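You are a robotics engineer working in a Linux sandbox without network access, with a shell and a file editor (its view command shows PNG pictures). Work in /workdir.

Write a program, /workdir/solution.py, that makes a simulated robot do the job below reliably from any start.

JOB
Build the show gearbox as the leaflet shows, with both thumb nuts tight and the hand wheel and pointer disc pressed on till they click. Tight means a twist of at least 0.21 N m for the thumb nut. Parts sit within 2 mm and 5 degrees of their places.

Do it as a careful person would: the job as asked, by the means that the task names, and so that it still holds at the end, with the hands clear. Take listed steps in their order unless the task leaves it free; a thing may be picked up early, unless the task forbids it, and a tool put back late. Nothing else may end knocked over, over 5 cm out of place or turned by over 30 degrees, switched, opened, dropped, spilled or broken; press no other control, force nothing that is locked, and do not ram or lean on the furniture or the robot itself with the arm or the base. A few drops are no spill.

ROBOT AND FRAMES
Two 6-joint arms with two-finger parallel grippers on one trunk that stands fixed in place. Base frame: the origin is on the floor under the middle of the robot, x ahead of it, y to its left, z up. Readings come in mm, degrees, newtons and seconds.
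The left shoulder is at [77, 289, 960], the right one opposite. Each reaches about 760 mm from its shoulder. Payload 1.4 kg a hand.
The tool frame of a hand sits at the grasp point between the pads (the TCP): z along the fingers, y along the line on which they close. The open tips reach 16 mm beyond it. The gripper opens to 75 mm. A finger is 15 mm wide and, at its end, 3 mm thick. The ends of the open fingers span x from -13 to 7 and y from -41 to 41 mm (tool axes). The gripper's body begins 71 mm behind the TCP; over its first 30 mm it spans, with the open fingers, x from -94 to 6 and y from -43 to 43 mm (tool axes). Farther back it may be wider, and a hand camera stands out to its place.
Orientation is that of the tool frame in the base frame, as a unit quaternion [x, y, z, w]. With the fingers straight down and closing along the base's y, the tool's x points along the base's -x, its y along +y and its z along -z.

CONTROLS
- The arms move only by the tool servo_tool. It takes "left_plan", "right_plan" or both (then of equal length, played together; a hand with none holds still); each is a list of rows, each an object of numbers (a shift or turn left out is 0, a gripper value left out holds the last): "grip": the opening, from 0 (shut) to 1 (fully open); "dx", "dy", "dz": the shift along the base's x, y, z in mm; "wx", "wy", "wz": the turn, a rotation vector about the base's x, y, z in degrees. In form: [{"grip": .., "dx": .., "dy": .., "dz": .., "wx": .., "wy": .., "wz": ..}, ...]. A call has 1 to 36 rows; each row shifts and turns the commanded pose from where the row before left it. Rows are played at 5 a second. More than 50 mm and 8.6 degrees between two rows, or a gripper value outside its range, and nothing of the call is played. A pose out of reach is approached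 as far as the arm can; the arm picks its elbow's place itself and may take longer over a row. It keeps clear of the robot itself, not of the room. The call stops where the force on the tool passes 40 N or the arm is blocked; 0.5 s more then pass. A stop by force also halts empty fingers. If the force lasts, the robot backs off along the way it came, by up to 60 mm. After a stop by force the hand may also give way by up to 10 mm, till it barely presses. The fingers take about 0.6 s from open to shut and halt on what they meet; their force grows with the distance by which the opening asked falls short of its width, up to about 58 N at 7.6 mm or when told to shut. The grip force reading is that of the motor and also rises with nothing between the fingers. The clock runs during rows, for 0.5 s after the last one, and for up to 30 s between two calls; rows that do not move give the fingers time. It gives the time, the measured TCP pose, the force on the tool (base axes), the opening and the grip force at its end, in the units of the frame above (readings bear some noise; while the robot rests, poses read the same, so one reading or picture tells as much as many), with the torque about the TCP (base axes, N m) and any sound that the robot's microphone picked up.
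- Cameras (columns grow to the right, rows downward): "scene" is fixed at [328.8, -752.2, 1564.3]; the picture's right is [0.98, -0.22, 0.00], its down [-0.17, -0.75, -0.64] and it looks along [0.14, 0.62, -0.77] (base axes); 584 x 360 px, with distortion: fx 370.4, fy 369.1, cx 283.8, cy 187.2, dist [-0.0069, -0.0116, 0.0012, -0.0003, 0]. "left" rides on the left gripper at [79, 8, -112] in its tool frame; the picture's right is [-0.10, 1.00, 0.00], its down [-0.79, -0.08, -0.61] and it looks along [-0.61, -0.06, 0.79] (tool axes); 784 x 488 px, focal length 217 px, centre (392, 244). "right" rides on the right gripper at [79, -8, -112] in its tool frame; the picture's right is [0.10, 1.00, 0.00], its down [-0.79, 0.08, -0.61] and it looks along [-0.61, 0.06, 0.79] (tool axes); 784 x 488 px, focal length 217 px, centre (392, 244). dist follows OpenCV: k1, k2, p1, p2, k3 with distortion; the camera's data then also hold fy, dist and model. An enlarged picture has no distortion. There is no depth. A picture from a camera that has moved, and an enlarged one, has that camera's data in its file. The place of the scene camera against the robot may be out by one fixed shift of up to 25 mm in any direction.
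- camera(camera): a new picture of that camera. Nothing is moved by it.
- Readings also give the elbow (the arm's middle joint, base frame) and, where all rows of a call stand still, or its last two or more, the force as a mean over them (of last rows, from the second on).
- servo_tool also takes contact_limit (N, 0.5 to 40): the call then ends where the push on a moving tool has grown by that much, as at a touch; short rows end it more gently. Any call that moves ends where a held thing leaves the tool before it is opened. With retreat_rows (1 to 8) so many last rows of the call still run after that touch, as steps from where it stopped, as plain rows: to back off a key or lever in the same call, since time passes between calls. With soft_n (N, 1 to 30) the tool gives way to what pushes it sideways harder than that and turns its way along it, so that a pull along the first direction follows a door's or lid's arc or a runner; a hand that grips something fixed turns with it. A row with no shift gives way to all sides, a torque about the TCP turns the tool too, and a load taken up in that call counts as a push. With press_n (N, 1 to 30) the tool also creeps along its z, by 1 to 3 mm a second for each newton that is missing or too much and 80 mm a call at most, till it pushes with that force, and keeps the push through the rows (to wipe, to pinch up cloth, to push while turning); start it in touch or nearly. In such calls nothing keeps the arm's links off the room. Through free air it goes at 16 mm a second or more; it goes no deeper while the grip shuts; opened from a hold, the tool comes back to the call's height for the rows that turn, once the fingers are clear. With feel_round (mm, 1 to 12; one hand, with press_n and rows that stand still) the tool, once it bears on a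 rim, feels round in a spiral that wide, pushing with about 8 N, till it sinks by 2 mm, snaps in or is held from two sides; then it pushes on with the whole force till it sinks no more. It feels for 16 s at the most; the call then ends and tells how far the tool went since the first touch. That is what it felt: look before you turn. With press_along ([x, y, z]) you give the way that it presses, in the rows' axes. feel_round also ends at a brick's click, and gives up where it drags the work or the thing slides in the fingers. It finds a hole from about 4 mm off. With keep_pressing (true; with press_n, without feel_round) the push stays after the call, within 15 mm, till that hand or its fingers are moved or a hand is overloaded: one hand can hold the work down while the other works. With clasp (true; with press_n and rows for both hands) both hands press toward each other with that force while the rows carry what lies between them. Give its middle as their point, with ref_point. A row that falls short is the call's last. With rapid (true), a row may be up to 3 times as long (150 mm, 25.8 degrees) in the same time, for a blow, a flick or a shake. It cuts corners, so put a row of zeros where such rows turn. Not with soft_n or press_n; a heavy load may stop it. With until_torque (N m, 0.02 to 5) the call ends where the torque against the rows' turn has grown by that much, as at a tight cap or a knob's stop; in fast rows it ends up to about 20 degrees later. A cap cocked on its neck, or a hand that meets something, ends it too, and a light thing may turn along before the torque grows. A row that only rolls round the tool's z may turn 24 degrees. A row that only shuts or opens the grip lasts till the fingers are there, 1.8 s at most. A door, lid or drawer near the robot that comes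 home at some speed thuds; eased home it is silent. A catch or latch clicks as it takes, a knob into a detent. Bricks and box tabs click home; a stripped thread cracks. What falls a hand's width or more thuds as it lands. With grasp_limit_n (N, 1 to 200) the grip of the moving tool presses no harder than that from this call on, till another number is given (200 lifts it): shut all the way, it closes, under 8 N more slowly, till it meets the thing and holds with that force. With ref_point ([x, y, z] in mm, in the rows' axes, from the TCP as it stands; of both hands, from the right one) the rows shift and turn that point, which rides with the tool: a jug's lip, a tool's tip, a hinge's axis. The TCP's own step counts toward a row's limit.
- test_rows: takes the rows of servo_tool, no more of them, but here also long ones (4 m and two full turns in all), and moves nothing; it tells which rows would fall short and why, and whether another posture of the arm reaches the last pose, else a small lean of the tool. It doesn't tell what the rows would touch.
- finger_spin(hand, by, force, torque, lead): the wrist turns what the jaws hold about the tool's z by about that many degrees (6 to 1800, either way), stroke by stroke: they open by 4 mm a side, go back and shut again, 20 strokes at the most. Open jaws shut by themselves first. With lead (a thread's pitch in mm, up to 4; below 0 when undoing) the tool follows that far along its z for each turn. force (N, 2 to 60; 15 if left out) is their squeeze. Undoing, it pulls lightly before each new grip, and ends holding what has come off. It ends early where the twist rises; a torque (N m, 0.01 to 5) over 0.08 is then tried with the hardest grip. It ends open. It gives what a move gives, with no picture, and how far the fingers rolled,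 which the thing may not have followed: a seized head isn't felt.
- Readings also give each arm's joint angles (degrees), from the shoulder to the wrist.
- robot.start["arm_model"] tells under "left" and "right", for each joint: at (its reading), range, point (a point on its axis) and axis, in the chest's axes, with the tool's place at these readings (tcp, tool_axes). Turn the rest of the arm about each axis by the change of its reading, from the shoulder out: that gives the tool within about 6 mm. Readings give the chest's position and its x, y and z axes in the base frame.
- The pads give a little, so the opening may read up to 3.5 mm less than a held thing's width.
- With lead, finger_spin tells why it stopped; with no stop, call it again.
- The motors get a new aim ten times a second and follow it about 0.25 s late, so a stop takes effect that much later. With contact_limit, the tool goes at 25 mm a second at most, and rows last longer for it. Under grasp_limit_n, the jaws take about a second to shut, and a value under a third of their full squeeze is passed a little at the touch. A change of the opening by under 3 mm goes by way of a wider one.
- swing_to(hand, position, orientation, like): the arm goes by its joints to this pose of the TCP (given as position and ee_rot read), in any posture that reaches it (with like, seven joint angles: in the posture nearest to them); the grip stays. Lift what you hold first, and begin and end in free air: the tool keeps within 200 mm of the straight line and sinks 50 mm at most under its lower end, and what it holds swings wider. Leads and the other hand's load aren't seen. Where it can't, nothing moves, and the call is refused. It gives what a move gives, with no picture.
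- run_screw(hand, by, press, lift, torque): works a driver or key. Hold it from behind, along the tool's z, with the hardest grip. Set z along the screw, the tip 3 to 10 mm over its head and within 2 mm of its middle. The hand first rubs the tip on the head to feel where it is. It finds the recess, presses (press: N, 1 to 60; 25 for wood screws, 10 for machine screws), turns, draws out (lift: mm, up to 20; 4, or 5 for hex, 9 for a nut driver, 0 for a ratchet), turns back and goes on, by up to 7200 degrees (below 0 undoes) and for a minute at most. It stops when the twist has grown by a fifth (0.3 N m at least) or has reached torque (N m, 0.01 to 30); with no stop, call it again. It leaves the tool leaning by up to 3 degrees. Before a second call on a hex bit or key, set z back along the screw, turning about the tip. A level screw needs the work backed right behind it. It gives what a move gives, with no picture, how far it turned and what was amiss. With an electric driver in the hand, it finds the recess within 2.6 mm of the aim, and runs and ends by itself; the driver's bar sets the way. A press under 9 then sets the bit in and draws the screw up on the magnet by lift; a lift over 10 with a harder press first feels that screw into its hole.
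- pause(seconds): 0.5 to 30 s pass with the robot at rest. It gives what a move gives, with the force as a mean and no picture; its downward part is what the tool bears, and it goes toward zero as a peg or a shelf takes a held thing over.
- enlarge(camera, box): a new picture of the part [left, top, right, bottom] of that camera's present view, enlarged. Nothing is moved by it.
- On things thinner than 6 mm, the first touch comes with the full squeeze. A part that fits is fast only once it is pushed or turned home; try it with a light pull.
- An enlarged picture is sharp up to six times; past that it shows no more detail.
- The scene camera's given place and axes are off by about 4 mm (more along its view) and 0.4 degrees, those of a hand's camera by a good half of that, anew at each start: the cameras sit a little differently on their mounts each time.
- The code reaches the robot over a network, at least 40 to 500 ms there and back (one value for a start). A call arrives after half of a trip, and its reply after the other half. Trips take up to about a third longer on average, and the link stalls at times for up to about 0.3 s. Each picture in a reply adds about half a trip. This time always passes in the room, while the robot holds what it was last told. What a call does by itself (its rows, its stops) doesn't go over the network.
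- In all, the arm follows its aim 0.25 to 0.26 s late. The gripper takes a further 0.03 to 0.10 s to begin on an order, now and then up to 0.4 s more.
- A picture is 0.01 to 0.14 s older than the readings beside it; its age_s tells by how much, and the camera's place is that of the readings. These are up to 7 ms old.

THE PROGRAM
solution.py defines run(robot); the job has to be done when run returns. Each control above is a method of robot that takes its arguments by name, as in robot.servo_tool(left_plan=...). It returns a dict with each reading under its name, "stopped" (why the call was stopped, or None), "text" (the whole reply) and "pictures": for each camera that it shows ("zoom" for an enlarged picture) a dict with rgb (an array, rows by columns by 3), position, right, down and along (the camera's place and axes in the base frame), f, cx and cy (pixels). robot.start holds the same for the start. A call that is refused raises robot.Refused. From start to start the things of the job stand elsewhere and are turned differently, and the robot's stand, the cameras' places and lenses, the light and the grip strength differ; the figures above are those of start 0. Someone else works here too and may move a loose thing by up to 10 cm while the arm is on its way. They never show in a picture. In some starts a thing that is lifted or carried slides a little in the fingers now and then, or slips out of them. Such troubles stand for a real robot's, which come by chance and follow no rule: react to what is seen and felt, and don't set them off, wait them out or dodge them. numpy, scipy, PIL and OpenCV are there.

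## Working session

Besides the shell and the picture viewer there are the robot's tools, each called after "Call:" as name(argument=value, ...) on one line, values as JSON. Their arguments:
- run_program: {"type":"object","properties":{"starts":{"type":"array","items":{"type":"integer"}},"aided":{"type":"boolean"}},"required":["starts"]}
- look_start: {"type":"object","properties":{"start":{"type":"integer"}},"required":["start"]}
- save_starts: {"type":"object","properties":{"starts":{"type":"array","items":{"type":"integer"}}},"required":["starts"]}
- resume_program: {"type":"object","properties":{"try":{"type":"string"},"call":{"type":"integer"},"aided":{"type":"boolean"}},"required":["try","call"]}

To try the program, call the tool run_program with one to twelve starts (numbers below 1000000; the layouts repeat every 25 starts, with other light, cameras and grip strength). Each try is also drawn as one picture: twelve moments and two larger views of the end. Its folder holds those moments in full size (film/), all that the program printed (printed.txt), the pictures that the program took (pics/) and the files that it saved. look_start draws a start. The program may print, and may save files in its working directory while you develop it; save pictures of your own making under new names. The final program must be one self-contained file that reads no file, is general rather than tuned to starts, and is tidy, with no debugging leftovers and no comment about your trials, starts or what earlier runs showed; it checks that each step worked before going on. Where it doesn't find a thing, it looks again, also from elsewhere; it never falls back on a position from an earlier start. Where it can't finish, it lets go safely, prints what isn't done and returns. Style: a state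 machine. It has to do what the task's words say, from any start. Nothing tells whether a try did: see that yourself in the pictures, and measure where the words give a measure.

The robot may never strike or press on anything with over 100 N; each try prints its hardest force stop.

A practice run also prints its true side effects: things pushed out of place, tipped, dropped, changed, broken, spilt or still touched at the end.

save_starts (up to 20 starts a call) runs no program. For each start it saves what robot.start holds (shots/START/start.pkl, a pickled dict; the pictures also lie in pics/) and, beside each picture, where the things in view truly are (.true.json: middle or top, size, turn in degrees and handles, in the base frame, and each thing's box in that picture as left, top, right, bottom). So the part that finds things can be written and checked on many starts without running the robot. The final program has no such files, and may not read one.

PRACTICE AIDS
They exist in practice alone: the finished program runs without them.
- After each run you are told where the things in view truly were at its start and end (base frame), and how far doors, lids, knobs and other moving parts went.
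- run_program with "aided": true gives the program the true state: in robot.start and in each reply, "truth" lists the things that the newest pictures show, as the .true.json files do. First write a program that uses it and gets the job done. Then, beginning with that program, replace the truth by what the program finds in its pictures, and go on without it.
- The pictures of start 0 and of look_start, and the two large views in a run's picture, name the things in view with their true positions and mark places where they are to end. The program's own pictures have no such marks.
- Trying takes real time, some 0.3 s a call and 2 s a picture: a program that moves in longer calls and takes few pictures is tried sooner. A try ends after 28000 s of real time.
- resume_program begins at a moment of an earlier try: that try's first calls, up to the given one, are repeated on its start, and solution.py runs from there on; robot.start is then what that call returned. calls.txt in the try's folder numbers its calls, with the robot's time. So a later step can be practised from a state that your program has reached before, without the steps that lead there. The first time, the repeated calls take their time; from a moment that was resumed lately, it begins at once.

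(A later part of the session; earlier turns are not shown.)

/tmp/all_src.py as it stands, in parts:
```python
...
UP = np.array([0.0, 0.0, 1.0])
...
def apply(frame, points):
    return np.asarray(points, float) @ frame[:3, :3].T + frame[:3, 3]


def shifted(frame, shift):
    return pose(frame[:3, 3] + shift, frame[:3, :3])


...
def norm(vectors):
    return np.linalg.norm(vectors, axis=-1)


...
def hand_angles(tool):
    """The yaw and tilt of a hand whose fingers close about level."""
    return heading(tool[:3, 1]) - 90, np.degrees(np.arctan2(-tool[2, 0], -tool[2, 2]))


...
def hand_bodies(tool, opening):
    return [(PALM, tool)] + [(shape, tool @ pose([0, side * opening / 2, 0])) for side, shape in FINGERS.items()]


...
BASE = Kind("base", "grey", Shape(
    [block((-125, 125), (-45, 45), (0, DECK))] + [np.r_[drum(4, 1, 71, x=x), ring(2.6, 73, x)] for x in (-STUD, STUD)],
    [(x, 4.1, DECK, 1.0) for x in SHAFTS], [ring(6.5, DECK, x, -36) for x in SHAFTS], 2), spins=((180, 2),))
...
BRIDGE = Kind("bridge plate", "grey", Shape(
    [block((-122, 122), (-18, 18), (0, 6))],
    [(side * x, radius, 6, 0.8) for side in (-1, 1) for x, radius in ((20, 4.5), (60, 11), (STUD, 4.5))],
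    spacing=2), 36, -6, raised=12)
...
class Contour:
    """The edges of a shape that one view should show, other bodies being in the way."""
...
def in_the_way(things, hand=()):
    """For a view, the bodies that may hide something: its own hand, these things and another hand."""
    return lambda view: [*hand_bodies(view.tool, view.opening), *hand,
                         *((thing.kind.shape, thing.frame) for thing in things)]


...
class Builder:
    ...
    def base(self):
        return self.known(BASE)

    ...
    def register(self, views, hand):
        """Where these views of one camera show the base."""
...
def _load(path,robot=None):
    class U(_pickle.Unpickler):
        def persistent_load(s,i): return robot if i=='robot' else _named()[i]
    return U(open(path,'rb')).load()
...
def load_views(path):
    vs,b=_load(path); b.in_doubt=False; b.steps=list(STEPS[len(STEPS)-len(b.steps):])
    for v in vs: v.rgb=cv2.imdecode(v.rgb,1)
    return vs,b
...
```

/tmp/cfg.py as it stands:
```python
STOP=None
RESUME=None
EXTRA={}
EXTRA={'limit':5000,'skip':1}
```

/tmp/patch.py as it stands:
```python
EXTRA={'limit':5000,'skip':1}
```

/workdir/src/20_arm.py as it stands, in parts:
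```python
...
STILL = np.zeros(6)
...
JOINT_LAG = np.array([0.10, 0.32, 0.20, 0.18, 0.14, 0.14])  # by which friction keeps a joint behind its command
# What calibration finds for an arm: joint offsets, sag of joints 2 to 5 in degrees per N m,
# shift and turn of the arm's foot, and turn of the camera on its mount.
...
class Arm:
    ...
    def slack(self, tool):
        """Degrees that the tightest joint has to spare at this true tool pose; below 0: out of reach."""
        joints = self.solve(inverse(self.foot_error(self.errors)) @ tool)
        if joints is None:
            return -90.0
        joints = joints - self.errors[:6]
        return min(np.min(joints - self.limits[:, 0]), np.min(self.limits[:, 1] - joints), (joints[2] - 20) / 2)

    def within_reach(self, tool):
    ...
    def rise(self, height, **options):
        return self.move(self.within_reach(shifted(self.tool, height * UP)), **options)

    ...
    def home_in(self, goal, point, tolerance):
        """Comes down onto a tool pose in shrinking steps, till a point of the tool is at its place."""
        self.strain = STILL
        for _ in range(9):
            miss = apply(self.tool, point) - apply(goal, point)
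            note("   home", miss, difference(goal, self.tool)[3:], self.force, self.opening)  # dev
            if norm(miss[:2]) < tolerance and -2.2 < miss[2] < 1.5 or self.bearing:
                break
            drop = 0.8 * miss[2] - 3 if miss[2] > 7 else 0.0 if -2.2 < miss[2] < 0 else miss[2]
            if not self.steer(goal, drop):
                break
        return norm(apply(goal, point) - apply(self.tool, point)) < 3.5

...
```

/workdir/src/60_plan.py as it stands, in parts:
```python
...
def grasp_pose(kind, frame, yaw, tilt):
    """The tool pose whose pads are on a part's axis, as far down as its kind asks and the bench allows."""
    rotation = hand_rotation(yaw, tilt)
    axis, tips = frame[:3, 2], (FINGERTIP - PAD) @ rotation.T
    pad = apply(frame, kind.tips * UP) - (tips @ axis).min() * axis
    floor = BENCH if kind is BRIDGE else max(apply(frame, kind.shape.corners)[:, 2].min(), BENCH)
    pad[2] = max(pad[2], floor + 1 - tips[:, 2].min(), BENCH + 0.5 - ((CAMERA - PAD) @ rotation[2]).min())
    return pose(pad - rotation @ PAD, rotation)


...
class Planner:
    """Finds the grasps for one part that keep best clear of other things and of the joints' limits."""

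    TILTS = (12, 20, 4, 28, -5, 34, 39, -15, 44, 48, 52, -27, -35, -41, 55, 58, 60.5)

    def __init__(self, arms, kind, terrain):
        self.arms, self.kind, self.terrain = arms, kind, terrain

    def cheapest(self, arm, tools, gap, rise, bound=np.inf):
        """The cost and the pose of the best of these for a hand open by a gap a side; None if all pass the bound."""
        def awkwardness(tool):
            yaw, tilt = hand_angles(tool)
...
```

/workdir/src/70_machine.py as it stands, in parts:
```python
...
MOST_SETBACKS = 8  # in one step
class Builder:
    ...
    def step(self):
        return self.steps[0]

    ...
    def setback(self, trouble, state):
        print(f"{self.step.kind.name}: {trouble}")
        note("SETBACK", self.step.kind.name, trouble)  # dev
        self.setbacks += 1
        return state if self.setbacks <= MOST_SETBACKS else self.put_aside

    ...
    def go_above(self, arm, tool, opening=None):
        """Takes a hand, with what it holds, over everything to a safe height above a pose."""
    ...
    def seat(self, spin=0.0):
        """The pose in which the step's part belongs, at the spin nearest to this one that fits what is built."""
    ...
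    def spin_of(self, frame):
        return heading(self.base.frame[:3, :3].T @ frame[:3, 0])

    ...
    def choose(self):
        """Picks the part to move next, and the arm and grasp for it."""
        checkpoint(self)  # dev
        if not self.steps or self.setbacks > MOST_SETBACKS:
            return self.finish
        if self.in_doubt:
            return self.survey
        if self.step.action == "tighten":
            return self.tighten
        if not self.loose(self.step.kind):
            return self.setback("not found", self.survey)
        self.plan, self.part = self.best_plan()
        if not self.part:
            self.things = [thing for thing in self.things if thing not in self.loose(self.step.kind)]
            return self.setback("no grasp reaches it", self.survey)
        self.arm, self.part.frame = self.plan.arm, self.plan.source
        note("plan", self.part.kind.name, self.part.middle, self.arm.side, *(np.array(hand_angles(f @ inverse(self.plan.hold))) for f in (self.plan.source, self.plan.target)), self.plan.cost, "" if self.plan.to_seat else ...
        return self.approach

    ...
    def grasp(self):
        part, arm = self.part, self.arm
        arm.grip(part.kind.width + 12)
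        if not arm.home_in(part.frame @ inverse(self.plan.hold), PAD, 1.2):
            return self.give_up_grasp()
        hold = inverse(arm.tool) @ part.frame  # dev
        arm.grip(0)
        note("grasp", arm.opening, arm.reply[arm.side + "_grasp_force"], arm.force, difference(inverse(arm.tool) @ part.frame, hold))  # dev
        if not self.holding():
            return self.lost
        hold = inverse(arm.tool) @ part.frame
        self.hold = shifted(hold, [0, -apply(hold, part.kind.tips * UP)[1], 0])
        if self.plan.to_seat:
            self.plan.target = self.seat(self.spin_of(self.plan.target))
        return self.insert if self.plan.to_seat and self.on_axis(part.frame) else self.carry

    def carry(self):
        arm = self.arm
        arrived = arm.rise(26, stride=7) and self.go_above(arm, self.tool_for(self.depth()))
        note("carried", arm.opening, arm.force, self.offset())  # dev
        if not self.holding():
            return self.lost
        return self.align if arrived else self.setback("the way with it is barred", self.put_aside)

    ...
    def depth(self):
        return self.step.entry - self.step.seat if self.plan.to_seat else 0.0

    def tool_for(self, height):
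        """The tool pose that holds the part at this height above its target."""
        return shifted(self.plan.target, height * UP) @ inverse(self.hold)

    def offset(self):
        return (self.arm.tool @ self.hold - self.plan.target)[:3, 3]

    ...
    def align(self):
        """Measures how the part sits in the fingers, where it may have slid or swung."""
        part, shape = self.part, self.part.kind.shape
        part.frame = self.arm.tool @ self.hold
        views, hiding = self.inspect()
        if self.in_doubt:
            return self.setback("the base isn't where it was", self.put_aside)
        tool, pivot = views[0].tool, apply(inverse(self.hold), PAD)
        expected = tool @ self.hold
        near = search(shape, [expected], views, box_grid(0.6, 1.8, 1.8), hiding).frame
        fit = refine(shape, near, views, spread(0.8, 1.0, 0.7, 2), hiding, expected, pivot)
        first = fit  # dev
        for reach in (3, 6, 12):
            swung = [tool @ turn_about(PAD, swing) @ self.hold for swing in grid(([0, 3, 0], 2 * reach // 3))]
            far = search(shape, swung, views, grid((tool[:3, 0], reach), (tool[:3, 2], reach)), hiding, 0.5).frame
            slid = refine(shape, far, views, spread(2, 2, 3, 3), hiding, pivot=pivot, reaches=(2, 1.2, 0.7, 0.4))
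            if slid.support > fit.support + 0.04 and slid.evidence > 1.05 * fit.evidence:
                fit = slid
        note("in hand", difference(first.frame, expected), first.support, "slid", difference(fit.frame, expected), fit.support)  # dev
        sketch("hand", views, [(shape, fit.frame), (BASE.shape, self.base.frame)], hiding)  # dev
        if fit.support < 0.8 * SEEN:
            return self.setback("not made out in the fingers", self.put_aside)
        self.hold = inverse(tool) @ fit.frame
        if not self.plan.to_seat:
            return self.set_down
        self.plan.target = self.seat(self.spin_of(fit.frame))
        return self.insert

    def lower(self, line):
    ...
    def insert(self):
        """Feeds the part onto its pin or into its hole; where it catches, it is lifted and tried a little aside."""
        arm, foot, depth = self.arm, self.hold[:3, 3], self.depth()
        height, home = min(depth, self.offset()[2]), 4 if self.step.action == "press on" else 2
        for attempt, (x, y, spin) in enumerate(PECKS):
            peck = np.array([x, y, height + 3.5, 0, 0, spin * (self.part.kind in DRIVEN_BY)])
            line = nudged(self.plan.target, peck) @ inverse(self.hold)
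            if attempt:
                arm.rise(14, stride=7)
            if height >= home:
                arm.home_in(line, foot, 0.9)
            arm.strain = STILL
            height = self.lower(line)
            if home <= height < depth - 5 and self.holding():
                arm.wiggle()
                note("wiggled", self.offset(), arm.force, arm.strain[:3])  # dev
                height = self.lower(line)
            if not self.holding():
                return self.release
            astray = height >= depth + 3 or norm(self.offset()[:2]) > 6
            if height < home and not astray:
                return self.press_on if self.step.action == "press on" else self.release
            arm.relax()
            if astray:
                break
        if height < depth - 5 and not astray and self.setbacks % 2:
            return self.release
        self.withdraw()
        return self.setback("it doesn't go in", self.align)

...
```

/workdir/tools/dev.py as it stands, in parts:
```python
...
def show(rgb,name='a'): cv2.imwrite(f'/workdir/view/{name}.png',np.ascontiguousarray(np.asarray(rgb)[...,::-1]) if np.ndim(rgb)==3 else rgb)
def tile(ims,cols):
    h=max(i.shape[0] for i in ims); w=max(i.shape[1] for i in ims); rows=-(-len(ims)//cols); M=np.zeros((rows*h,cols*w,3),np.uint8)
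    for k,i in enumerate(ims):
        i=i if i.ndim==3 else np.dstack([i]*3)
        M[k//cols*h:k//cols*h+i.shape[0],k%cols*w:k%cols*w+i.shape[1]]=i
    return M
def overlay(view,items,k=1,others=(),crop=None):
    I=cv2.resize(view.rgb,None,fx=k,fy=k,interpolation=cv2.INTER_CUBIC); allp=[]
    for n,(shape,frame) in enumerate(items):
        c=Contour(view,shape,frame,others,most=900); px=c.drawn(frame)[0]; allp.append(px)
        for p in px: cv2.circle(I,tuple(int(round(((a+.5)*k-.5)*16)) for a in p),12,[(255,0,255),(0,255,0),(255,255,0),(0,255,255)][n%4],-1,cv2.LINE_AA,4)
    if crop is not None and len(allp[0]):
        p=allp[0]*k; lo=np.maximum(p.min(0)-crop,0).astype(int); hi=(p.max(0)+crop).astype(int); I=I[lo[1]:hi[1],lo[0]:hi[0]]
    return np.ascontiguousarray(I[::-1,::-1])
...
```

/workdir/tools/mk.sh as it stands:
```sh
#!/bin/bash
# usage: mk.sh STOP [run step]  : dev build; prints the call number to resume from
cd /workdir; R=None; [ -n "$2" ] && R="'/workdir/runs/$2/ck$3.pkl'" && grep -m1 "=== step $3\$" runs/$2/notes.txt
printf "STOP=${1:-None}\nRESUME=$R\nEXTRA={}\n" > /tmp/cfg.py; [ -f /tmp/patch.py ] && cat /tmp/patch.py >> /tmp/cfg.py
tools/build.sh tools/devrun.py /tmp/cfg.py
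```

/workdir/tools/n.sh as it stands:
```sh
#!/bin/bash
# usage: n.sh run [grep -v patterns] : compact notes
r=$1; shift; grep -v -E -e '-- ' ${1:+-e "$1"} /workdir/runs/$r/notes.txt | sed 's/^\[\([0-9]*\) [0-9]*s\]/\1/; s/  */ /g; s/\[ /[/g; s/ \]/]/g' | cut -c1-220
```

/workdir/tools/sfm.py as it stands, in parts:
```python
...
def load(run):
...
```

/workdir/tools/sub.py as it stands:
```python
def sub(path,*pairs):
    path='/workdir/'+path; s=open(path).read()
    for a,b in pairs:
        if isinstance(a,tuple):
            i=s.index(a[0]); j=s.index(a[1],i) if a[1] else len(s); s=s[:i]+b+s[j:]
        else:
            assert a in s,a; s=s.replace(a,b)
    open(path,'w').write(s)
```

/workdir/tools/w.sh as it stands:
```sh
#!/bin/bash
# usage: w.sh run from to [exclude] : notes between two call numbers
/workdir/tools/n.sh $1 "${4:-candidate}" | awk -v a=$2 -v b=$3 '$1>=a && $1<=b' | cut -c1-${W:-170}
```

View /workdir/view/a.png

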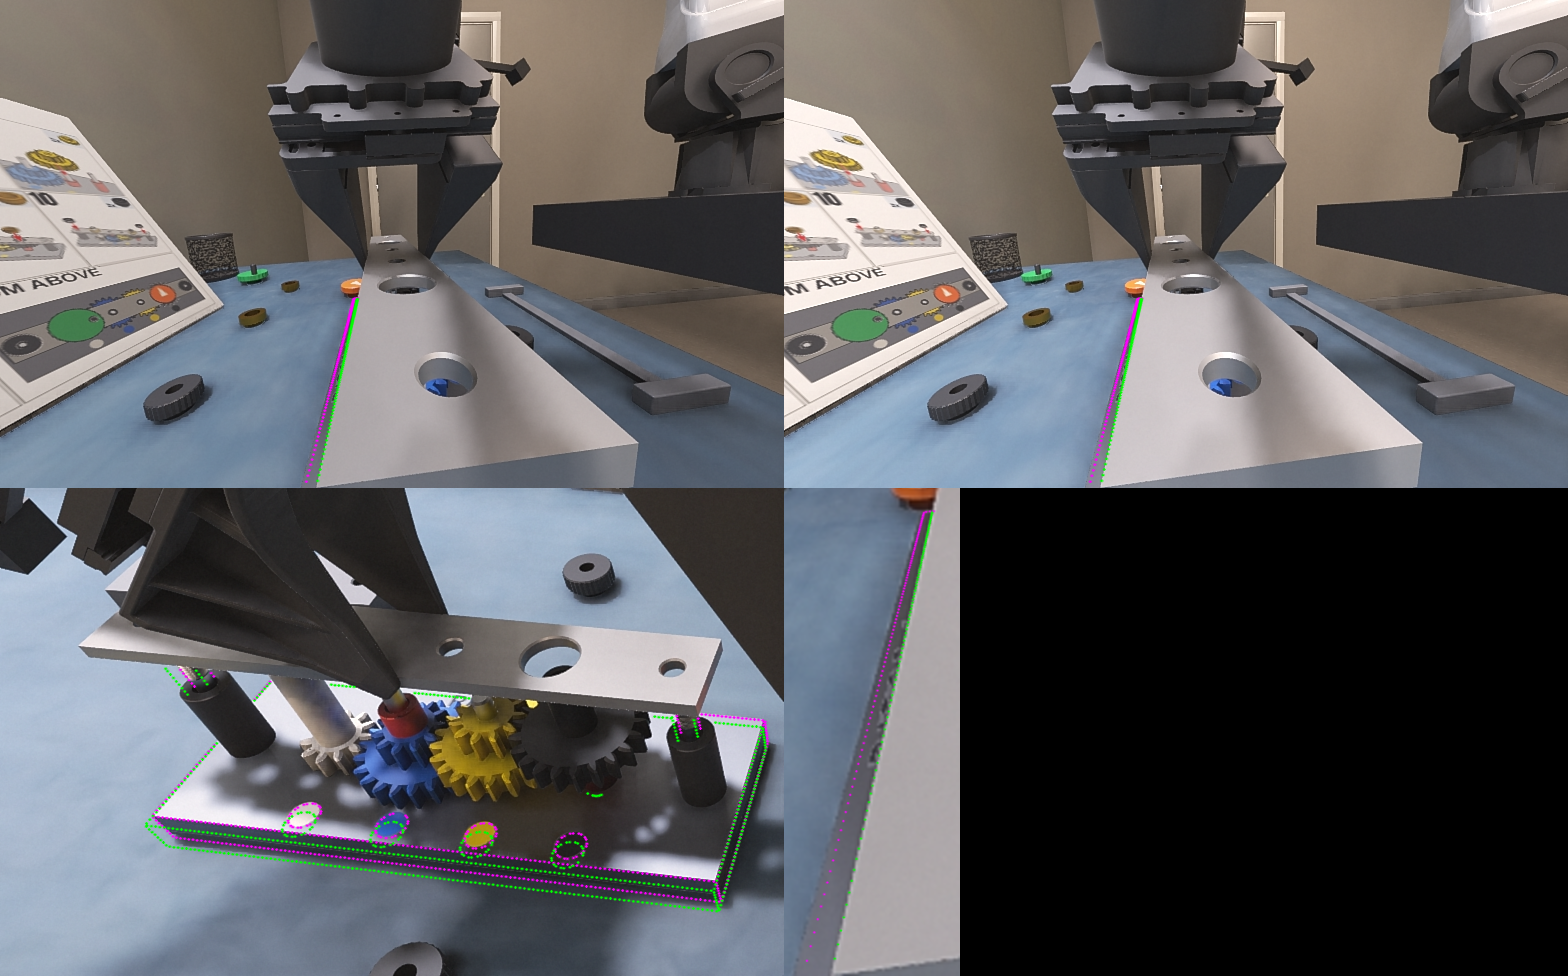

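```bash
cd /workdir && export OMP_NUM_THREADS=1; cat > /tmp/ev.py <<'EOF'
exec(open('/workdir/tools/dev.py').read())
note=lambda *a:None
R=[]
for f in sorted(sum((glob.glob(f'runs/{g}*/in*.pkl') for g in sys.argv[1:]),[])):
    vs,b=_load(f)
    if len(vs)!=3: continue
    hand=hand_bodies(vs[1].tool,b.arm.opening); hid=in_the_way([t for t in b.things if t is not b.base],hand)
    out=[]
    for v in (vs[0],vs[2]):
        c=Contour(v,BASE.shape,b.base.frame,hid(v)); 
        out+=[len(c.index),int((np.abs(c.tangents[:,0])<0.7).sum())]
    R.append((f[5:-4],b.part.kind.name,b.hold is not None,b.plan.to_seat,round(hand_angles(vs[0].tool)[1]),*out))
pickle.dump(R,open(f'/tmp/ev_{sys.argv[1]}.pkl','wb'))
EOF
(timeout 500 python3 /tmp/ev.py 023 & timeout 500 python3 /tmp/ev.py 024; wait); python3 - <<'EOF'
import pickle,numpy as np
R=pickle.load(open('/tmp/ev_023.pkl','rb'))+pickle.load(open('/tmp/ev_024.pkl','rb'))
print(len(R),np.percentile([r[5:] for r in R],[1,5,25,50],axis=0))
for r in sorted(R,key=lambda r:r[6])[:22]: print(r)
print()
for r in sorted(R,key=lambda r:r[8])[:8]: print(r)
EOF
python3 - <<'EOF'
import re,glob,numpy as np
N=[];F=[]
for f in glob.glob('/workdir/runs/02[134]*/notes.txt'):
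    L=[l for l in open(f) if ' register ' in l]
    for k,l in enumerate(L):
        v=np.array(re.findall(r'\[([^\]]*)\]',l)[1].split(),float); (F if k%2 else N).append((round(np.linalg.norm(v[:2]),1),f.split('/')[-2],l.split()[0],l.split()[-1]))
for X in (N,F): print(np.percentile([x[0] for x in X],[50,90,99]),sorted(X)[-8:])
EOF
```

```text
742 [[ 99.     0.   296.    97.82]
 [186.05  50.   301.   106.  ]
 [265.    76.   325.   122.  ]
 [355.5  139.   385.5  166.5 ]]
('023_start18/in0459', 'bridge plate', True, True, 20, 101, 0, 332, 127)
('023_start19/in0513', 'bridge plate', True, True, 12, 179, 0, 339, 132)
('023_start20/in0440', 'bridge plate', True, True, 12, 172, 0, 338, 128)
('023_start203/in0504', 'bridge plate', True, True, 12, 178, 0, 334, 130)
('023_start205/in0659', 'bridge plate', True, True, 20, 95, 0, 341, 119)
('023_start216/in0460', 'bridge plate', True, True, 20, 158, 0, 331, 128)
('023_start22/in0460', 'bridge plate', True, True, 12, 172, 0, 337, 129)
('023_start23/in0074', 'thumb nut', True, False, 44, 0, 0, 501, 223)
('024_start121/in0506', 'bridge plate', True, True, 47, 4, 0, 296, 115)
('024_start123/in0096', 'input pinion', True, False, 56, 0, 0, 58, 36)
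('024_start125/in0457', 'bridge plate', True, True, 12, 171, 0, 336, 127)
('024_start130/in0441', 'bridge plate', True, True, 12, 166, 0, 343, 123)
('024_start134/in0459', 'bridge plate', True, True, 12, 168, 0, 325, 116)
('024_start138/in0451', 'bridge plate', True, True, 12, 180, 0, 323, 123)
('024_start148/in0342', 'input pinion', True, False, 55, 0, 0, 55, 34)
('024_start20/in0467', 'bridge plate', True, True, 12, 165, 0, 335, 127)
('024_start124/in0488', 'bridge plate', True, True, 44, 99, 1, 292, 109)
('024_start121/in0445', 'bridge plate', True, True, 44, 99, 3, 300, 118)
('024_start121/in0495', 'bridge plate', True, True, 44, 101, 3, 290, 110)
('024_start123/in0624', 'bridge plate', True, True, 12, 187, 3, 335, 134)
('024_start106/in0454', 'bridge plate', True, True, 12, 189, 5, 337, 134)
('024_start123/in0426', 'short spacer', True, False, 12, 6, 6, 401, 191)

('024_start148/in0342', 'input pinion', True, False, 55, 0, 0, 55, 34)
('024_start123/in0096', 'input pinion', True, False, 56, 0, 0, 58, 36)
('024_start148/in0364', 'blue double gear', True, False, 58, 269, 130, 146, 93)
('024_start134/in0609', 'hand wheel', False, True, 11, 284, 52, 296, 95)
('024_start134/in0624', 'pointer disc', True, True, 11, 288, 102, 296, 95)
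('024_start134/in0641', 'pointer disc', False, True, 10, 297, 101, 296, 95)
('024_start134/in0579', 'thumb nut', False, True, 11, 280, 105, 297, 96)
('024_start134/in0592', 'hand wheel', True, True, 11, 292, 52, 298, 97)
[0.6 1.3 2.2] [(np.float64(2.5), '023_start22', '[244', '0.69'), (np.float64(2.7), '021_start15', '[193', '0.71'), (np.float64(2.7), '024_start124', '[502', '0.83'), (np.float64(3.0), '024_start124', '[588', '0.54'), (np.float64(4.4), '024_start121', '[445', '1.0'), (np.float64(4.5), '024_start124', '[619', '0.54'), (np.float64(5.7), '024_start124', '[488', '0.0'), (np.float64(6.0), '024_start121', '[506', '0.88')]
[1.3 2.2 3.1] [(np.float64(3.2), '021_start6', '[711', '0.68'), (np.float64(3.2), '023_start203', '[602', '0.74'), (np.float64(3.2), '024_start134', '[394', '0.66'), (np.float64(3.5), '021_start6', '[168', '0.73'), (np.float64(3.5), '024_start124', '[588', '0.64'), (np.float64(3.7), '021_start6', '[155', '0.74'), (np.float64(4.6), '024_start121', '[445', '0.63'), (np.float64(5.1), '024_start121', '[495', '0.6')]
```

```bash
cd /workdir && export OMP_NUM_THREADS=1; tools/w.sh 024_start124 474 660 'home|down|===|carried|grasp|wiggled'; cat > tools/reg.py <<'EOF'
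"""reg.py RUN/inNNNN ... : show base registration, old (magenta) and new (green)"""
exec(open('/workdir/tools/dev.py').read())
I=[]
for f in sys.argv[1:]:
    vs,b=load_views(f'runs/{f}.pkl')
    hand=hand_bodies(vs[1].tool,b.arm.opening); hid=in_the_way([t for t in b.things if t is not b.base],hand)
    near=b.register(vs[:2],hand)
    I+=[overlay(v,[(BASE.shape,b.base.frame),(BASE.shape,near.frame)],1,hid(v)) for v in vs[:2]]
show(tile(I,2))
EOF
python3 tools/reg.py 024_start124/in0588 024_start124/in0619
```

```text
476 register right [-0.05 -0.61 -0.14] [-0.01 0.03 -0.11] 0.89
476 register left [-1.28 0.32 0.01] [0.1 -0.12 0.] 0.71
476 verify [-0.2 -0.12 0.04 -0.12 -0.11 0.08] 0.95
476 plan bridge plate [227.53 -185.06 755.22] left [-95.93 44.] [-90.17 43.95] 9.25 
479 hover [0.58 0.68 -0.2 -0.12 0.03 -0.02] 0.84
488 register left [-4. 4. 0.] [0. 0. 0.] 0.0
488 register right [-0.73 0.09 -0.01] [-0.06 -0.03 0.05] 0.61
488 in hand [-0.17 -1.52 -0.35 0.2 0.14 -0.21] 0.8 slid [-0.17 -1.52 -0.35 0.2 0.14 -0.21] 0.8
496 lowered 0.18 19.0
502 register left [0.06 2.68 -0.16] [-0.12 0.01 0.06] 0.83
502 register right [-0.84 -2.44 -0.04] [0.06 -0.04 0.] 0.62
502 verify [0.49 -0.42 0.37 -0.04 -0.16 -0.02] 0.89
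502 plan bush [224.44 -679.06 746.68] right [-66.56 12.] [23.6 12.07] 2.25 
506 hover [0.55 -0.52 0.12 -0.09 -0. -0.35] 0.89
516 register right [-0.99 -2.01 0.2] [0.1 -0.02 0.03] 0.72
516 register left [0.27 0.29 -0.18] [0.14 -0.11 -0.] 0.7
516 in hand [-0.1 -0.07 0.25 -0.1 -0.08 0.06] 0.9 slid [-0.1 -0.07 0.25 -0.1 -0.08 0.06] 0.9
523 lowered 4.34 25.5
524 lowered 4.24 25.5
533 lowered -0.67 25.5
539 register right [-0.37 0.46 0.12] [0.04 0.02 -0.02] 0.71
539 register left [0.34 -0.13 -0.22] [0.1 -0.07 -0.01] 0.65
539 verify [0.03 0.19 -0.09 0.14 -0.02 -0.34] 0.85
539 plan bush [525.76 -304.22 746.56] right [-0.54 12.] [-2.59 12.] 2.36 
542 hover [0.3 -0.33 0.06 -0.06 -0.06 -0.01] 0.89
552 register right [0.59 -0.72 0.21] [-0.07 -0.04 0.02] 0.65
552 register left [-0.45 0.57 -0.6] [0.16 -0.05 -0.05] 0.7
552 in hand [0.62 -0.07 0.96 -0.09 -0.07 -0.06] 0.84 slid [0.62 -0.07 0.96 -0.09 -0.07 -0.06] 0.84
559 lowered 4.11 25.5
560 lowered 3.97 25.5
568 lowered -0.65 25.5
574 register right [-0.34 -0.17 -0.18] [-0.02 0. 0.05] 0.63
574 register left [-0.29 0.69 -0.36] [0.21 -0.02 -0.11] 0.68
574 verify [0.15 0.22 0.13 -0.04 -0.06 0.32] 0.94
574 plan thumb nut [549.69 45.77 747.18] left [-27.46 28.] [-56.23 27.84] 3.97 
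578 hover [-0.08 0.22 -0.03 -0.06 -0.08 0.12] 0.73
588 register left [1.67 2.54 -0.55] [-0.05 0.06 0.12] 0.54
588 register right [-1.13 -3.27 0.32] [0.03 -0.08 -0.26] 0.64
588 in hand [0.66 -1. 0.63 -0.59 -0.38 0.11] 0.73 slid [0.66 -1. 0.63 -0.59 -0.38 0.11] 0.73
598 lowered -0.41 5.7
604 register left [-1.18 -0.31 1.1] [-0.11 0.09 -0.06] 0.64
604 register right [-0.02 -2.77 -0.81] [0.13 -0.16 -0.19] 0.64
604 verify [-0.09 -0.04 0.3 -0.43 -0.3 0.08] 0.8
604 plan thumb nut [530.3 -210.69 747.23] right [10.73 12.] [-3.66 12.13] 2.43 
607 hover [0.1 0.29 0.05 -0.01 0.02 0.16] 0.63
619 register right [-0.97 -4.37 -0.6] [0.22 -0.15 -0.21] 0.54
619 register left [-0.5 -2.04 -0.59] [-0.03 0.1 -0.02] 0.49
619 in hand [2.11 -0.06 1.25 -0.32 -1.07 -0.04] 0.71 slid [2.11 -0.06 1.25 -0.32 -1.07 -0.04] 0.71
626 lowered 3.08 5.7
638 lowered -1.88 5.7
644 register right [0.18 1.96 -0.66] [0.02 -0.02 0.02] 0.54
644 register left [-0.37 1.55 -1.06] [-0. -0. -0.05] 0.65
644 verify [0.29 0.15 0.23 0.06 0.05 0.8] 0.78
644 plan hand wheel [478.42 -633.43 760.05] right [-38.57 20.] [51.9 19.47] 2.59 
646 hover [-0.48 -0.59 -0.02 0.09 0.1 1.33] 0.81
656 register right [-0.12 0.57 -0.03] [-0.02 -0.01 0.08] 0.7
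656 register left [-0.12 0.92 -1.13] [0.24 -0. -0.01] 0.68
656 in hand [-0.41 0.18 0.55 0.66 1.29 -1.38] 0.8 slid [-0.41 0.18 0.55 0.66 1.29 -1.38] 0.8
register left [ 1.67  2.54 -0.55] [-0.05  0.06  0.12] 0.5394140026088751
register right [-0.97 -4.37 -0.6 ] [ 0.22 -0.15 -0.21] 0.535194681888181
```

View /workdir/view/a.png

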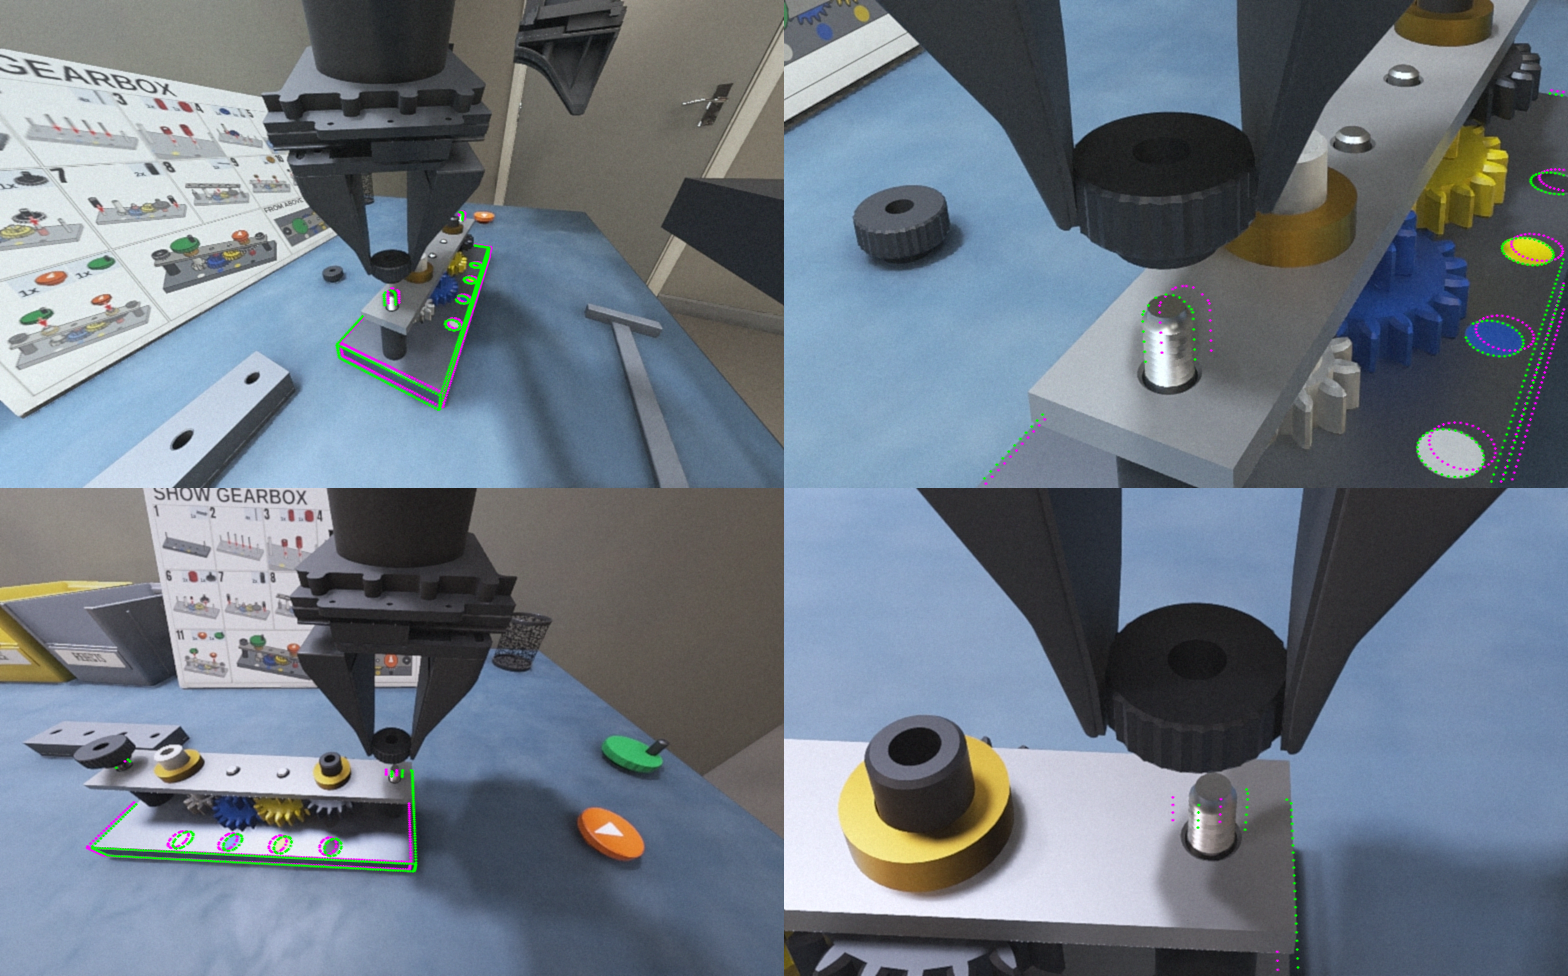

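```bash
cd /workdir && tools/w.sh 024_start124 516 533; tools/w.sh 024_start138 512 526;  tools/w.sh 024_start123 654 662; echo; tools/w.sh 024_start125 580 594; echo; tools/w.sh 024_start134 145 165
```

```text
516 register right [-0.99 -2.01 0.2] [0.1 -0.02 0.03] 0.72
516 register left [0.27 0.29 -0.18] [0.14 -0.11 -0.] 0.7
516 in hand [-0.1 -0.07 0.25 -0.1 -0.08 0.06] 0.9 slid [-0.1 -0.07 0.25 -0.1 -0.08 0.06] 0.9
516 home [1.35 -0.65 4.82] [-0.08 0.46 0.01] [0.02 -0.3 0.11] 26.0
517 home [0.04 -0.58 1.59] [-0.13 0.15 -0.12] [0.3 -1. 0.] 26.0
518 home [-0.52 -0.63 -0.47] [0.25 -0.03 -0.17] [2.6 2.3 -0.6] 26.0
519 down [-1.69 1.35 21.93] [1. -0.5 0.9] [1.66 -2.01 1.12]
520 down [-0.2 1.24 9.63] [-0.3 -0.8 0.5] [0.91 -1.57 -0.57]
521 down [-0.49 1.21 5.13] [0.2 0.1 2.5] [1.29 -2.43 -1.08]
522 down [-0.3 0.92 4.54] [-0.7 0.8 6.5] [1.38 -2.76 -5.79]
523 down [-0.34 0.87 4.34] [-1.8 -0.3 6.8] [1.49 -2.94 -10.65]
523 lowered 4.34 25.5
524 wiggled [1.37 -0. 4.24] [-3.5 -0.2 6.1] [0.39 -3.24 -10.55]
524 lowered 4.24 25.5
526 home [1.8 1.01 10.59] [-0.35 0.6 0.12] [-0.2 -0.4 -0.4] 26.0
527 home [-0.43 -0.34 6.05] [-0.26 0.34 -0.14] [-1.6 -0.4 0.3] 26.0
528 home [-0.41 1.06 3.55] [-0.19 0.35 0.03] [-2.5 -1.2 0.2] 26.0
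529 home [-0.33 0.62 -2.51] [-0.16 0.11 -0.04] [-0.2 -0.9 2.1] 26.0
530 home [-0.64 0.24 -0.65] [0.01 -0.25 0.02] [-0.5 0. -0.6] 26.0
531 down [-0.21 -0.44 1.66] [-2.6 -0.4 0.2] [0.25 0.56 0.6]
532 down [0.86 -0.18 -0.27] [0.7 0.6 2.] [-0.38 -0.25 -2.49]
533 down [0.75 0.33 -0.67] [0.1 -0.5 6.6] [-0.98 -0.31 -7.1]
533 lowered -0.67 25.5
512 down [0.98 -0.55 19.41] [-0.8 0.8 -0.7] [-1.59 0.06 -2.11]
513 down [0.01 -0.67 5.62] [0.3 0. 0.7] [-1.1 0.31 -1.72]
514 down [0.65 -0.43 5.32] [2.7 0.9 2.7] [-1.38 0.01 -6.42]
515 down [0.55 -0.16 4.81] [2.4 1. 5.5] [-1.73 0.06 -10.92]
515 lowered 4.81 25.5
516 wiggled [-0.21 0.17 4.57] [-1.6 -1.7 3.8] [-1.13 0.06 -10.92]
516 lowered 4.57 25.5
518 home [0.85 1.3 8.15] [-0.18 0.7 0.36] [6.5 3.9 -2.] 26.7
519 home [0.16 0.49 6.24] [-0.12 0.36 -0.25] [0.1 -0.2 -1.] 26.7
520 home [-0.57 0.27 -0.55] [0.06 0.26 0.05] [0. 0.7 -1.] 26.7
521 down [-0.61 -0.26 4.39] [-1.7 -0.4 0.3] [0.16 0.25 -2.01]
522 down [-0.07 -0.09 1.31] [-2.9 -2.3 -0.1] [0.35 0.16 -3.81]
523 down [0.76 0.29 0.01] [1.7 0.5 3.1] [-0.34 -0.12 -7.52]
523 lowered 0.01 25.5
654 down [0.6 0.56 7.48] [1.9 0.5 1.3] [-0.21 -0.44 -0.49]
655 down [-0.15 0.04 4.62] [2.5 1.1 2.7] [0.13 -0.21 -2.67]
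656 down [-0.19 0.11 4.47] [3.6 0.6 4.7] [0.45 -0.73 -7.83]
656 lowered 4.47 25.5
657 wiggled [1.37 -0.31 0.52] [-5.4 -2.1 1.] [-0.85 -0.43 -3.53]
658 down [1.06 0.32 -0.43] [-8.6 -2.3 3.5] [-2.09 0.57 -7.93]
658 lowered -0.43 25.5

580 hover [0.51 -0.92 0.18 0.01 0.12 0.97] 0.88
581 home [-2.08 3.03 43.2] [-0.14 0.1 0.56] [2.84 -1.06 -0.06] 63.7
582 home [1.36 1.18 13.49] [0.03 0.26 0.21] [5.1 -2.1 -0.2] 63.7
583 home [-0.43 0.97 4.24] [-0.03 0.05 0.32] [-8.5 3.3 0.9] 63.7
584 home [1.75 -0.8 1.77] [0.16 0.17 -0.13] [-8.4 5. 0.4] 63.7
585 home [-1.5 0.28 -4.5] [-0.24 -0.29 0.] [-4.5 3.4 -0.3] 63.7
586 home [0.53 -0.1 4.39] [0.04 0.17 0.17] [2.8 -2. -0.1] 63.7
587 home [-1.48 0.25 -4.14] [-0.1 -0.09 0.23] [-1.5 1. 0.2] 63.7
588 home [1.59 -0.49 4.06] [0.1 0.17 -0.24] [-7.6 3.8 0.4] 63.7
589 home [-1.11 0.46 -3.43] [-0.11 -0.32 0.01] [-3.8 2.8 0.] 63.7
592 SETBACK hand wheel the hand doesn't get there
592 === step 20
592 plan hand wheel [569.61 -539.35 760.22] right [-25.19 28.] [44.36 27.8] 3.24 

145 home [-0.09 0.94 1.21] [-0.14 -0.07 -0.13] [-1.2 -0.3 0.2] 19.8
146 grasp 6.5 56.0 [-3.35 -3.09 0.59] [-0.44 0.33 0. -0.1 -0.17 -0.08]
148 carried 6.5 [0.19 0.08 0.7] [0.24 0.99 23.88]
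151 register right [-0.39 -0.41 0.18] [-0.08 -0. -0.06] 0.74
151 register left [0.45 1.93 -1.73] [0.09 0.02 -0.07] 0.7
151 in hand [-0.27 -0.06 0. 0.06 0.13 -0.24] 0.87 slid [-0.27 -0.06 0. 0.06 0.13 -0.24] 0.87
151 home [0.36 1.35 9.21] [-0.07 0.5 -0.13] [0.19 0.08 0.7] 6.5
152 home [-1.85 0.37 2.52] [0. -0.36 0.] [-0.8 0.3 0.1] 6.5
153 home [-0.86 -0.28 -0.07] [-0.05 -0.48 0.22] [-1.3 0.1 -0.3] 6.5
154 down [2.35 -0.89 11.42] [0.7 0.3 0.] [-1.6 0.15 -2.29]
155 down [3.5 -0.37 10.44] [0.5 -0.9 2.7] [-3.58 -0.45 -6.86]
156 down [7.47 0.29 10.04] [-5.1 -0.9 5.6] [-8.84 -0.03 -12.05]
156 lowered 10.04 11.0
158 SETBACK shaft it doesn't go in
161 register right [-0.23 -0.22 -0.03] [0. 0.04 0.01] 0.74
161 register left [0.6 2.15 -1.69] [0.09 -0.02 -0.08] 0.7
161 in hand [-0.21 -0.06 0.11 -0.05 0.22 -0.2] 0.93 slid [-0.21 -0.06 0.11 -0.05 0.22 -0.2] 0.93
161 home [7.63 1.03 6.06] [-0.23 1.45 -0.05] [-0.94 0.16 -2.05] 6.5
162 home [3.01 0.62 1.97] [-0.06 1.08 -0.05] [-3.4 -1.2 0.2] 6.5
163 home [0.8 0.36 -0.91] [-0.06 0.18 0.1] [-5.3 -0.3 0.1] 6.5
164 down [0.9 0.27 9.6] [0.5 0.5 1.6] [-0.21 0.01 -1.33]
165 down [0.72 -0.46 4.12] [0. 1. 0.5] [-0.65 0.11 -1.35]
```

```bash
cd /workdir && python3 - <<'EOF'
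exec(open('/workdir/tools/sub.py').read())
sub('src/20_arm.py',('''        return min(np.min(joints - self.limits[:, 0]), np.min(self.limits[:, 1] - joints), (joints[2] - 20) / 2)
''','''        return min(*(joints - self.limits[:, 0]), *(self.limits[:, 1] - joints), (joints[2] - LEAST_ELBOW) / 1.5)
'''),
('''# What calibration finds''','''LEAST_ELBOW = 28.0  # the readings of a straighter arm can't be trusted
# What calibration finds'''),
('''        self.strain = STILL
        for _ in range(9):''','''        self.strain, gain, drop = STILL, 1.0, 0.0
        for _ in range(10):'''),
('''            drop = 0.8 * miss[2] - 3 if miss[2] > 7 else 0.0 if -2.2 < miss[2] < 0 else miss[2]
''','''            gain *= 0.65 if np.sign(drop) * miss[2] < -2.2 else 1.0
            drop = 0.8 * miss[2] - 3 if miss[2] > 7 else 0.0 if -2.2 < miss[2] < 0 else gain * miss[2]
'''))
sub('src/60_plan.py',('55, 58, 60.5)','55, 58, 61.5)'),
('''    pad = apply(frame, kind.tips * UP) - (tips @ axis).min() * axis
''','''    pad = apply(frame, kind.tips * UP) - (tips @ axis).min() * axis
    if tilt > 60:  # at the very end of the reach, the very ends of the fingers hold
        pad -= 3 * rotation[:, 2]
'''))
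sub('src/70_machine.py',('''print(f"{self.step.kind.name}: {trouble}")''','''print(f"{(self.part or self.step).kind.name}: {trouble}")'''),
('''        if not self.steps or self.setbacks > MOST_SETBACKS:
            return self.finish
''','''        self.part = None
        if not self.steps or self.setbacks > MOST_SETBACKS:
            return self.finish
'''),
('''        arm = self.arm
        arrived = arm.rise(26, stride=7) and self.go_above(arm, self.tool_for(self.depth()))
''','''        """Takes the part above its target; the bridge stops beside it, where it doesn't hide the base."""
        arm, aside = self.arm, 70 * self.base.frame[:3, 1] * (self.part.kind is BRIDGE)
        arrived = arm.rise(26, stride=7) and self.go_above(arm, shifted(self.tool_for(self.depth()), aside))
'''),
('''        if not self.plan.to_seat:
            return self.set_down
        self.plan.target = self.seat(self.spin_of(fit.frame))
        return self.insert
''','''        if self.plan.to_seat:
            self.plan.target = self.seat(self.spin_of(fit.frame))
        if norm(self.offset()[:2]) > 15:
            self.go_above(self.arm, self.tool_for(self.depth()))
        return self.insert if self.plan.to_seat else self.set_down
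'''),
('''"it doesn't go in", self.align)''','''"it doesn't go in", self.carry)'''))
EOF
export OMP_NUM_THREADS=1; (LIM=9 timeout 570 python3 tools/plan_ck.py 023_start23 019_start{0,9} 021_start{6,12} > /tmp/p1.txt &  LIM=9 timeout 570 python3 tools/plan_ck.py 023_start{205,21,20,22,24} 021_start{13,14} > /tmp/p2.txt; wait); cat /tmp/p1.txt /tmp/p2.txt | grep -v "^   t " | sed 's/np.float64([^)]*)//; s/array//; s/\(\.[0-9][0-9]\)[0-9]*/\1/g'
```

```text
##### 023_start23 [ 548.86 -203.7   776.16] -91.25
plan long spacer [745.82  77.72 752.71] left [-17.98  61.5 ] [-47.66  61.55] 24.30 ('RELAY', ([ 380., -170.,  740.]), )
plan input pinion [ 753.14 -197.72  772.66] right [ 8.37 55.  ] [53.63 54.84] 20.12 ('RELAY', ([400., 130., 740.]), )
plan blue double gear [ 723.11 -555.04  752.22] right [-31.04  58.  ] [14.5  57.79] 22.22 ('RELAY', ([450., -60., 740.]), )
plan thumb nut [ 702.37 -139.32  746.92] right [14.02 44.  ] [14.28 43.53] 8.01 ('RELAY', ([ 390., -270.,  740.]), )
plan short spacer [547.04 183.56 746.16] left [-13.47  20.  ] [-28.23  20.33] 10.68 ('RELAY', ([390.,  70., 740.]), )
total 85
##### 019_start0 [ 447.32 -143.55  776.49] -90.47
plan short spacer [695.57 109.42 746.36] left [-36.69  48.  ] [-22.31  48.04] 11.99 
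total 89
##### 019_start9 [ 446.86 -191.92  776.43] -90.11
plan yellow double gear [657.75  13.02 752.2 ] left [-25.65  48.  ] [-66.82  47.05] 9.52 
total 49
##### 021_start6 [506.95 -99.23 776.38] -90.67
plan thumb nut [666.47 -34.96 747.14] right [23.6 48. ] [39.  47.3] 8.51 ('RELAY', ([480.,  70., 740.]), )
total 67
##### 021_start12 [498.3  -93.71 776.46] -90.30
plan thumb nut [682.97  56.72 747.32] left [-21.33  48.  ] [-36.77  47.25] 9.25 
total 62
##### 023_start205 [ 408.52 -189.01  776.51] -89.59
plan long spacer [517.22 186.4  752.49] left [-13.96  48.  ] [-29.54  48.27] 10.82 
total 27
##### 023_start21 [ 400.04 -235.61  776.5 ] -89.74
plan bridge plate [ 240.78 -281.16  755.43] left [-88.33  48.  ] [-89.74  47.91] 9.70 
total 23
##### 023_start20 [ 450.86 -147.41  776.49] -90.70
total 72
##### 023_start22 [446.55 -93.43 776.42] -90.12
total 62
##### 023_start24 [ 391.82 -243.25  776.47] -90.17
plan bridge plate [ 227.21 -184.82  755.36] right [ 84.02 -15.  ] [ 89.83 -14.97] 9.26 
total 32
##### 021_start13 [393.35 -35.37 776.56] -89.33
plan long spacer [256.11 318.   752.73] right [72.39 44.  ] [29.75 44.43] 9.02 
plan short spacer [237.81 377.16 746.98] left [-96.56  -5.  ] [-96.43  -5.44] 10.71 
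total 17
##### 021_start14 [ 467.08 -137.9   776.47] -89.64
total 91
```

```bash
cd /workdir && echo "EXTRA={'limit':7500}" > /tmp/patch.py && tools/final.sh /tmp/final_check.py; tools/mk.sh; df -h /workdir | tail -1
```

```text
undefined set()
unused {'__init__', '__lt__', '_'} set()
1948 lines
2060 solution.py
/dev/vda        252G   16G   66G  20% /
```

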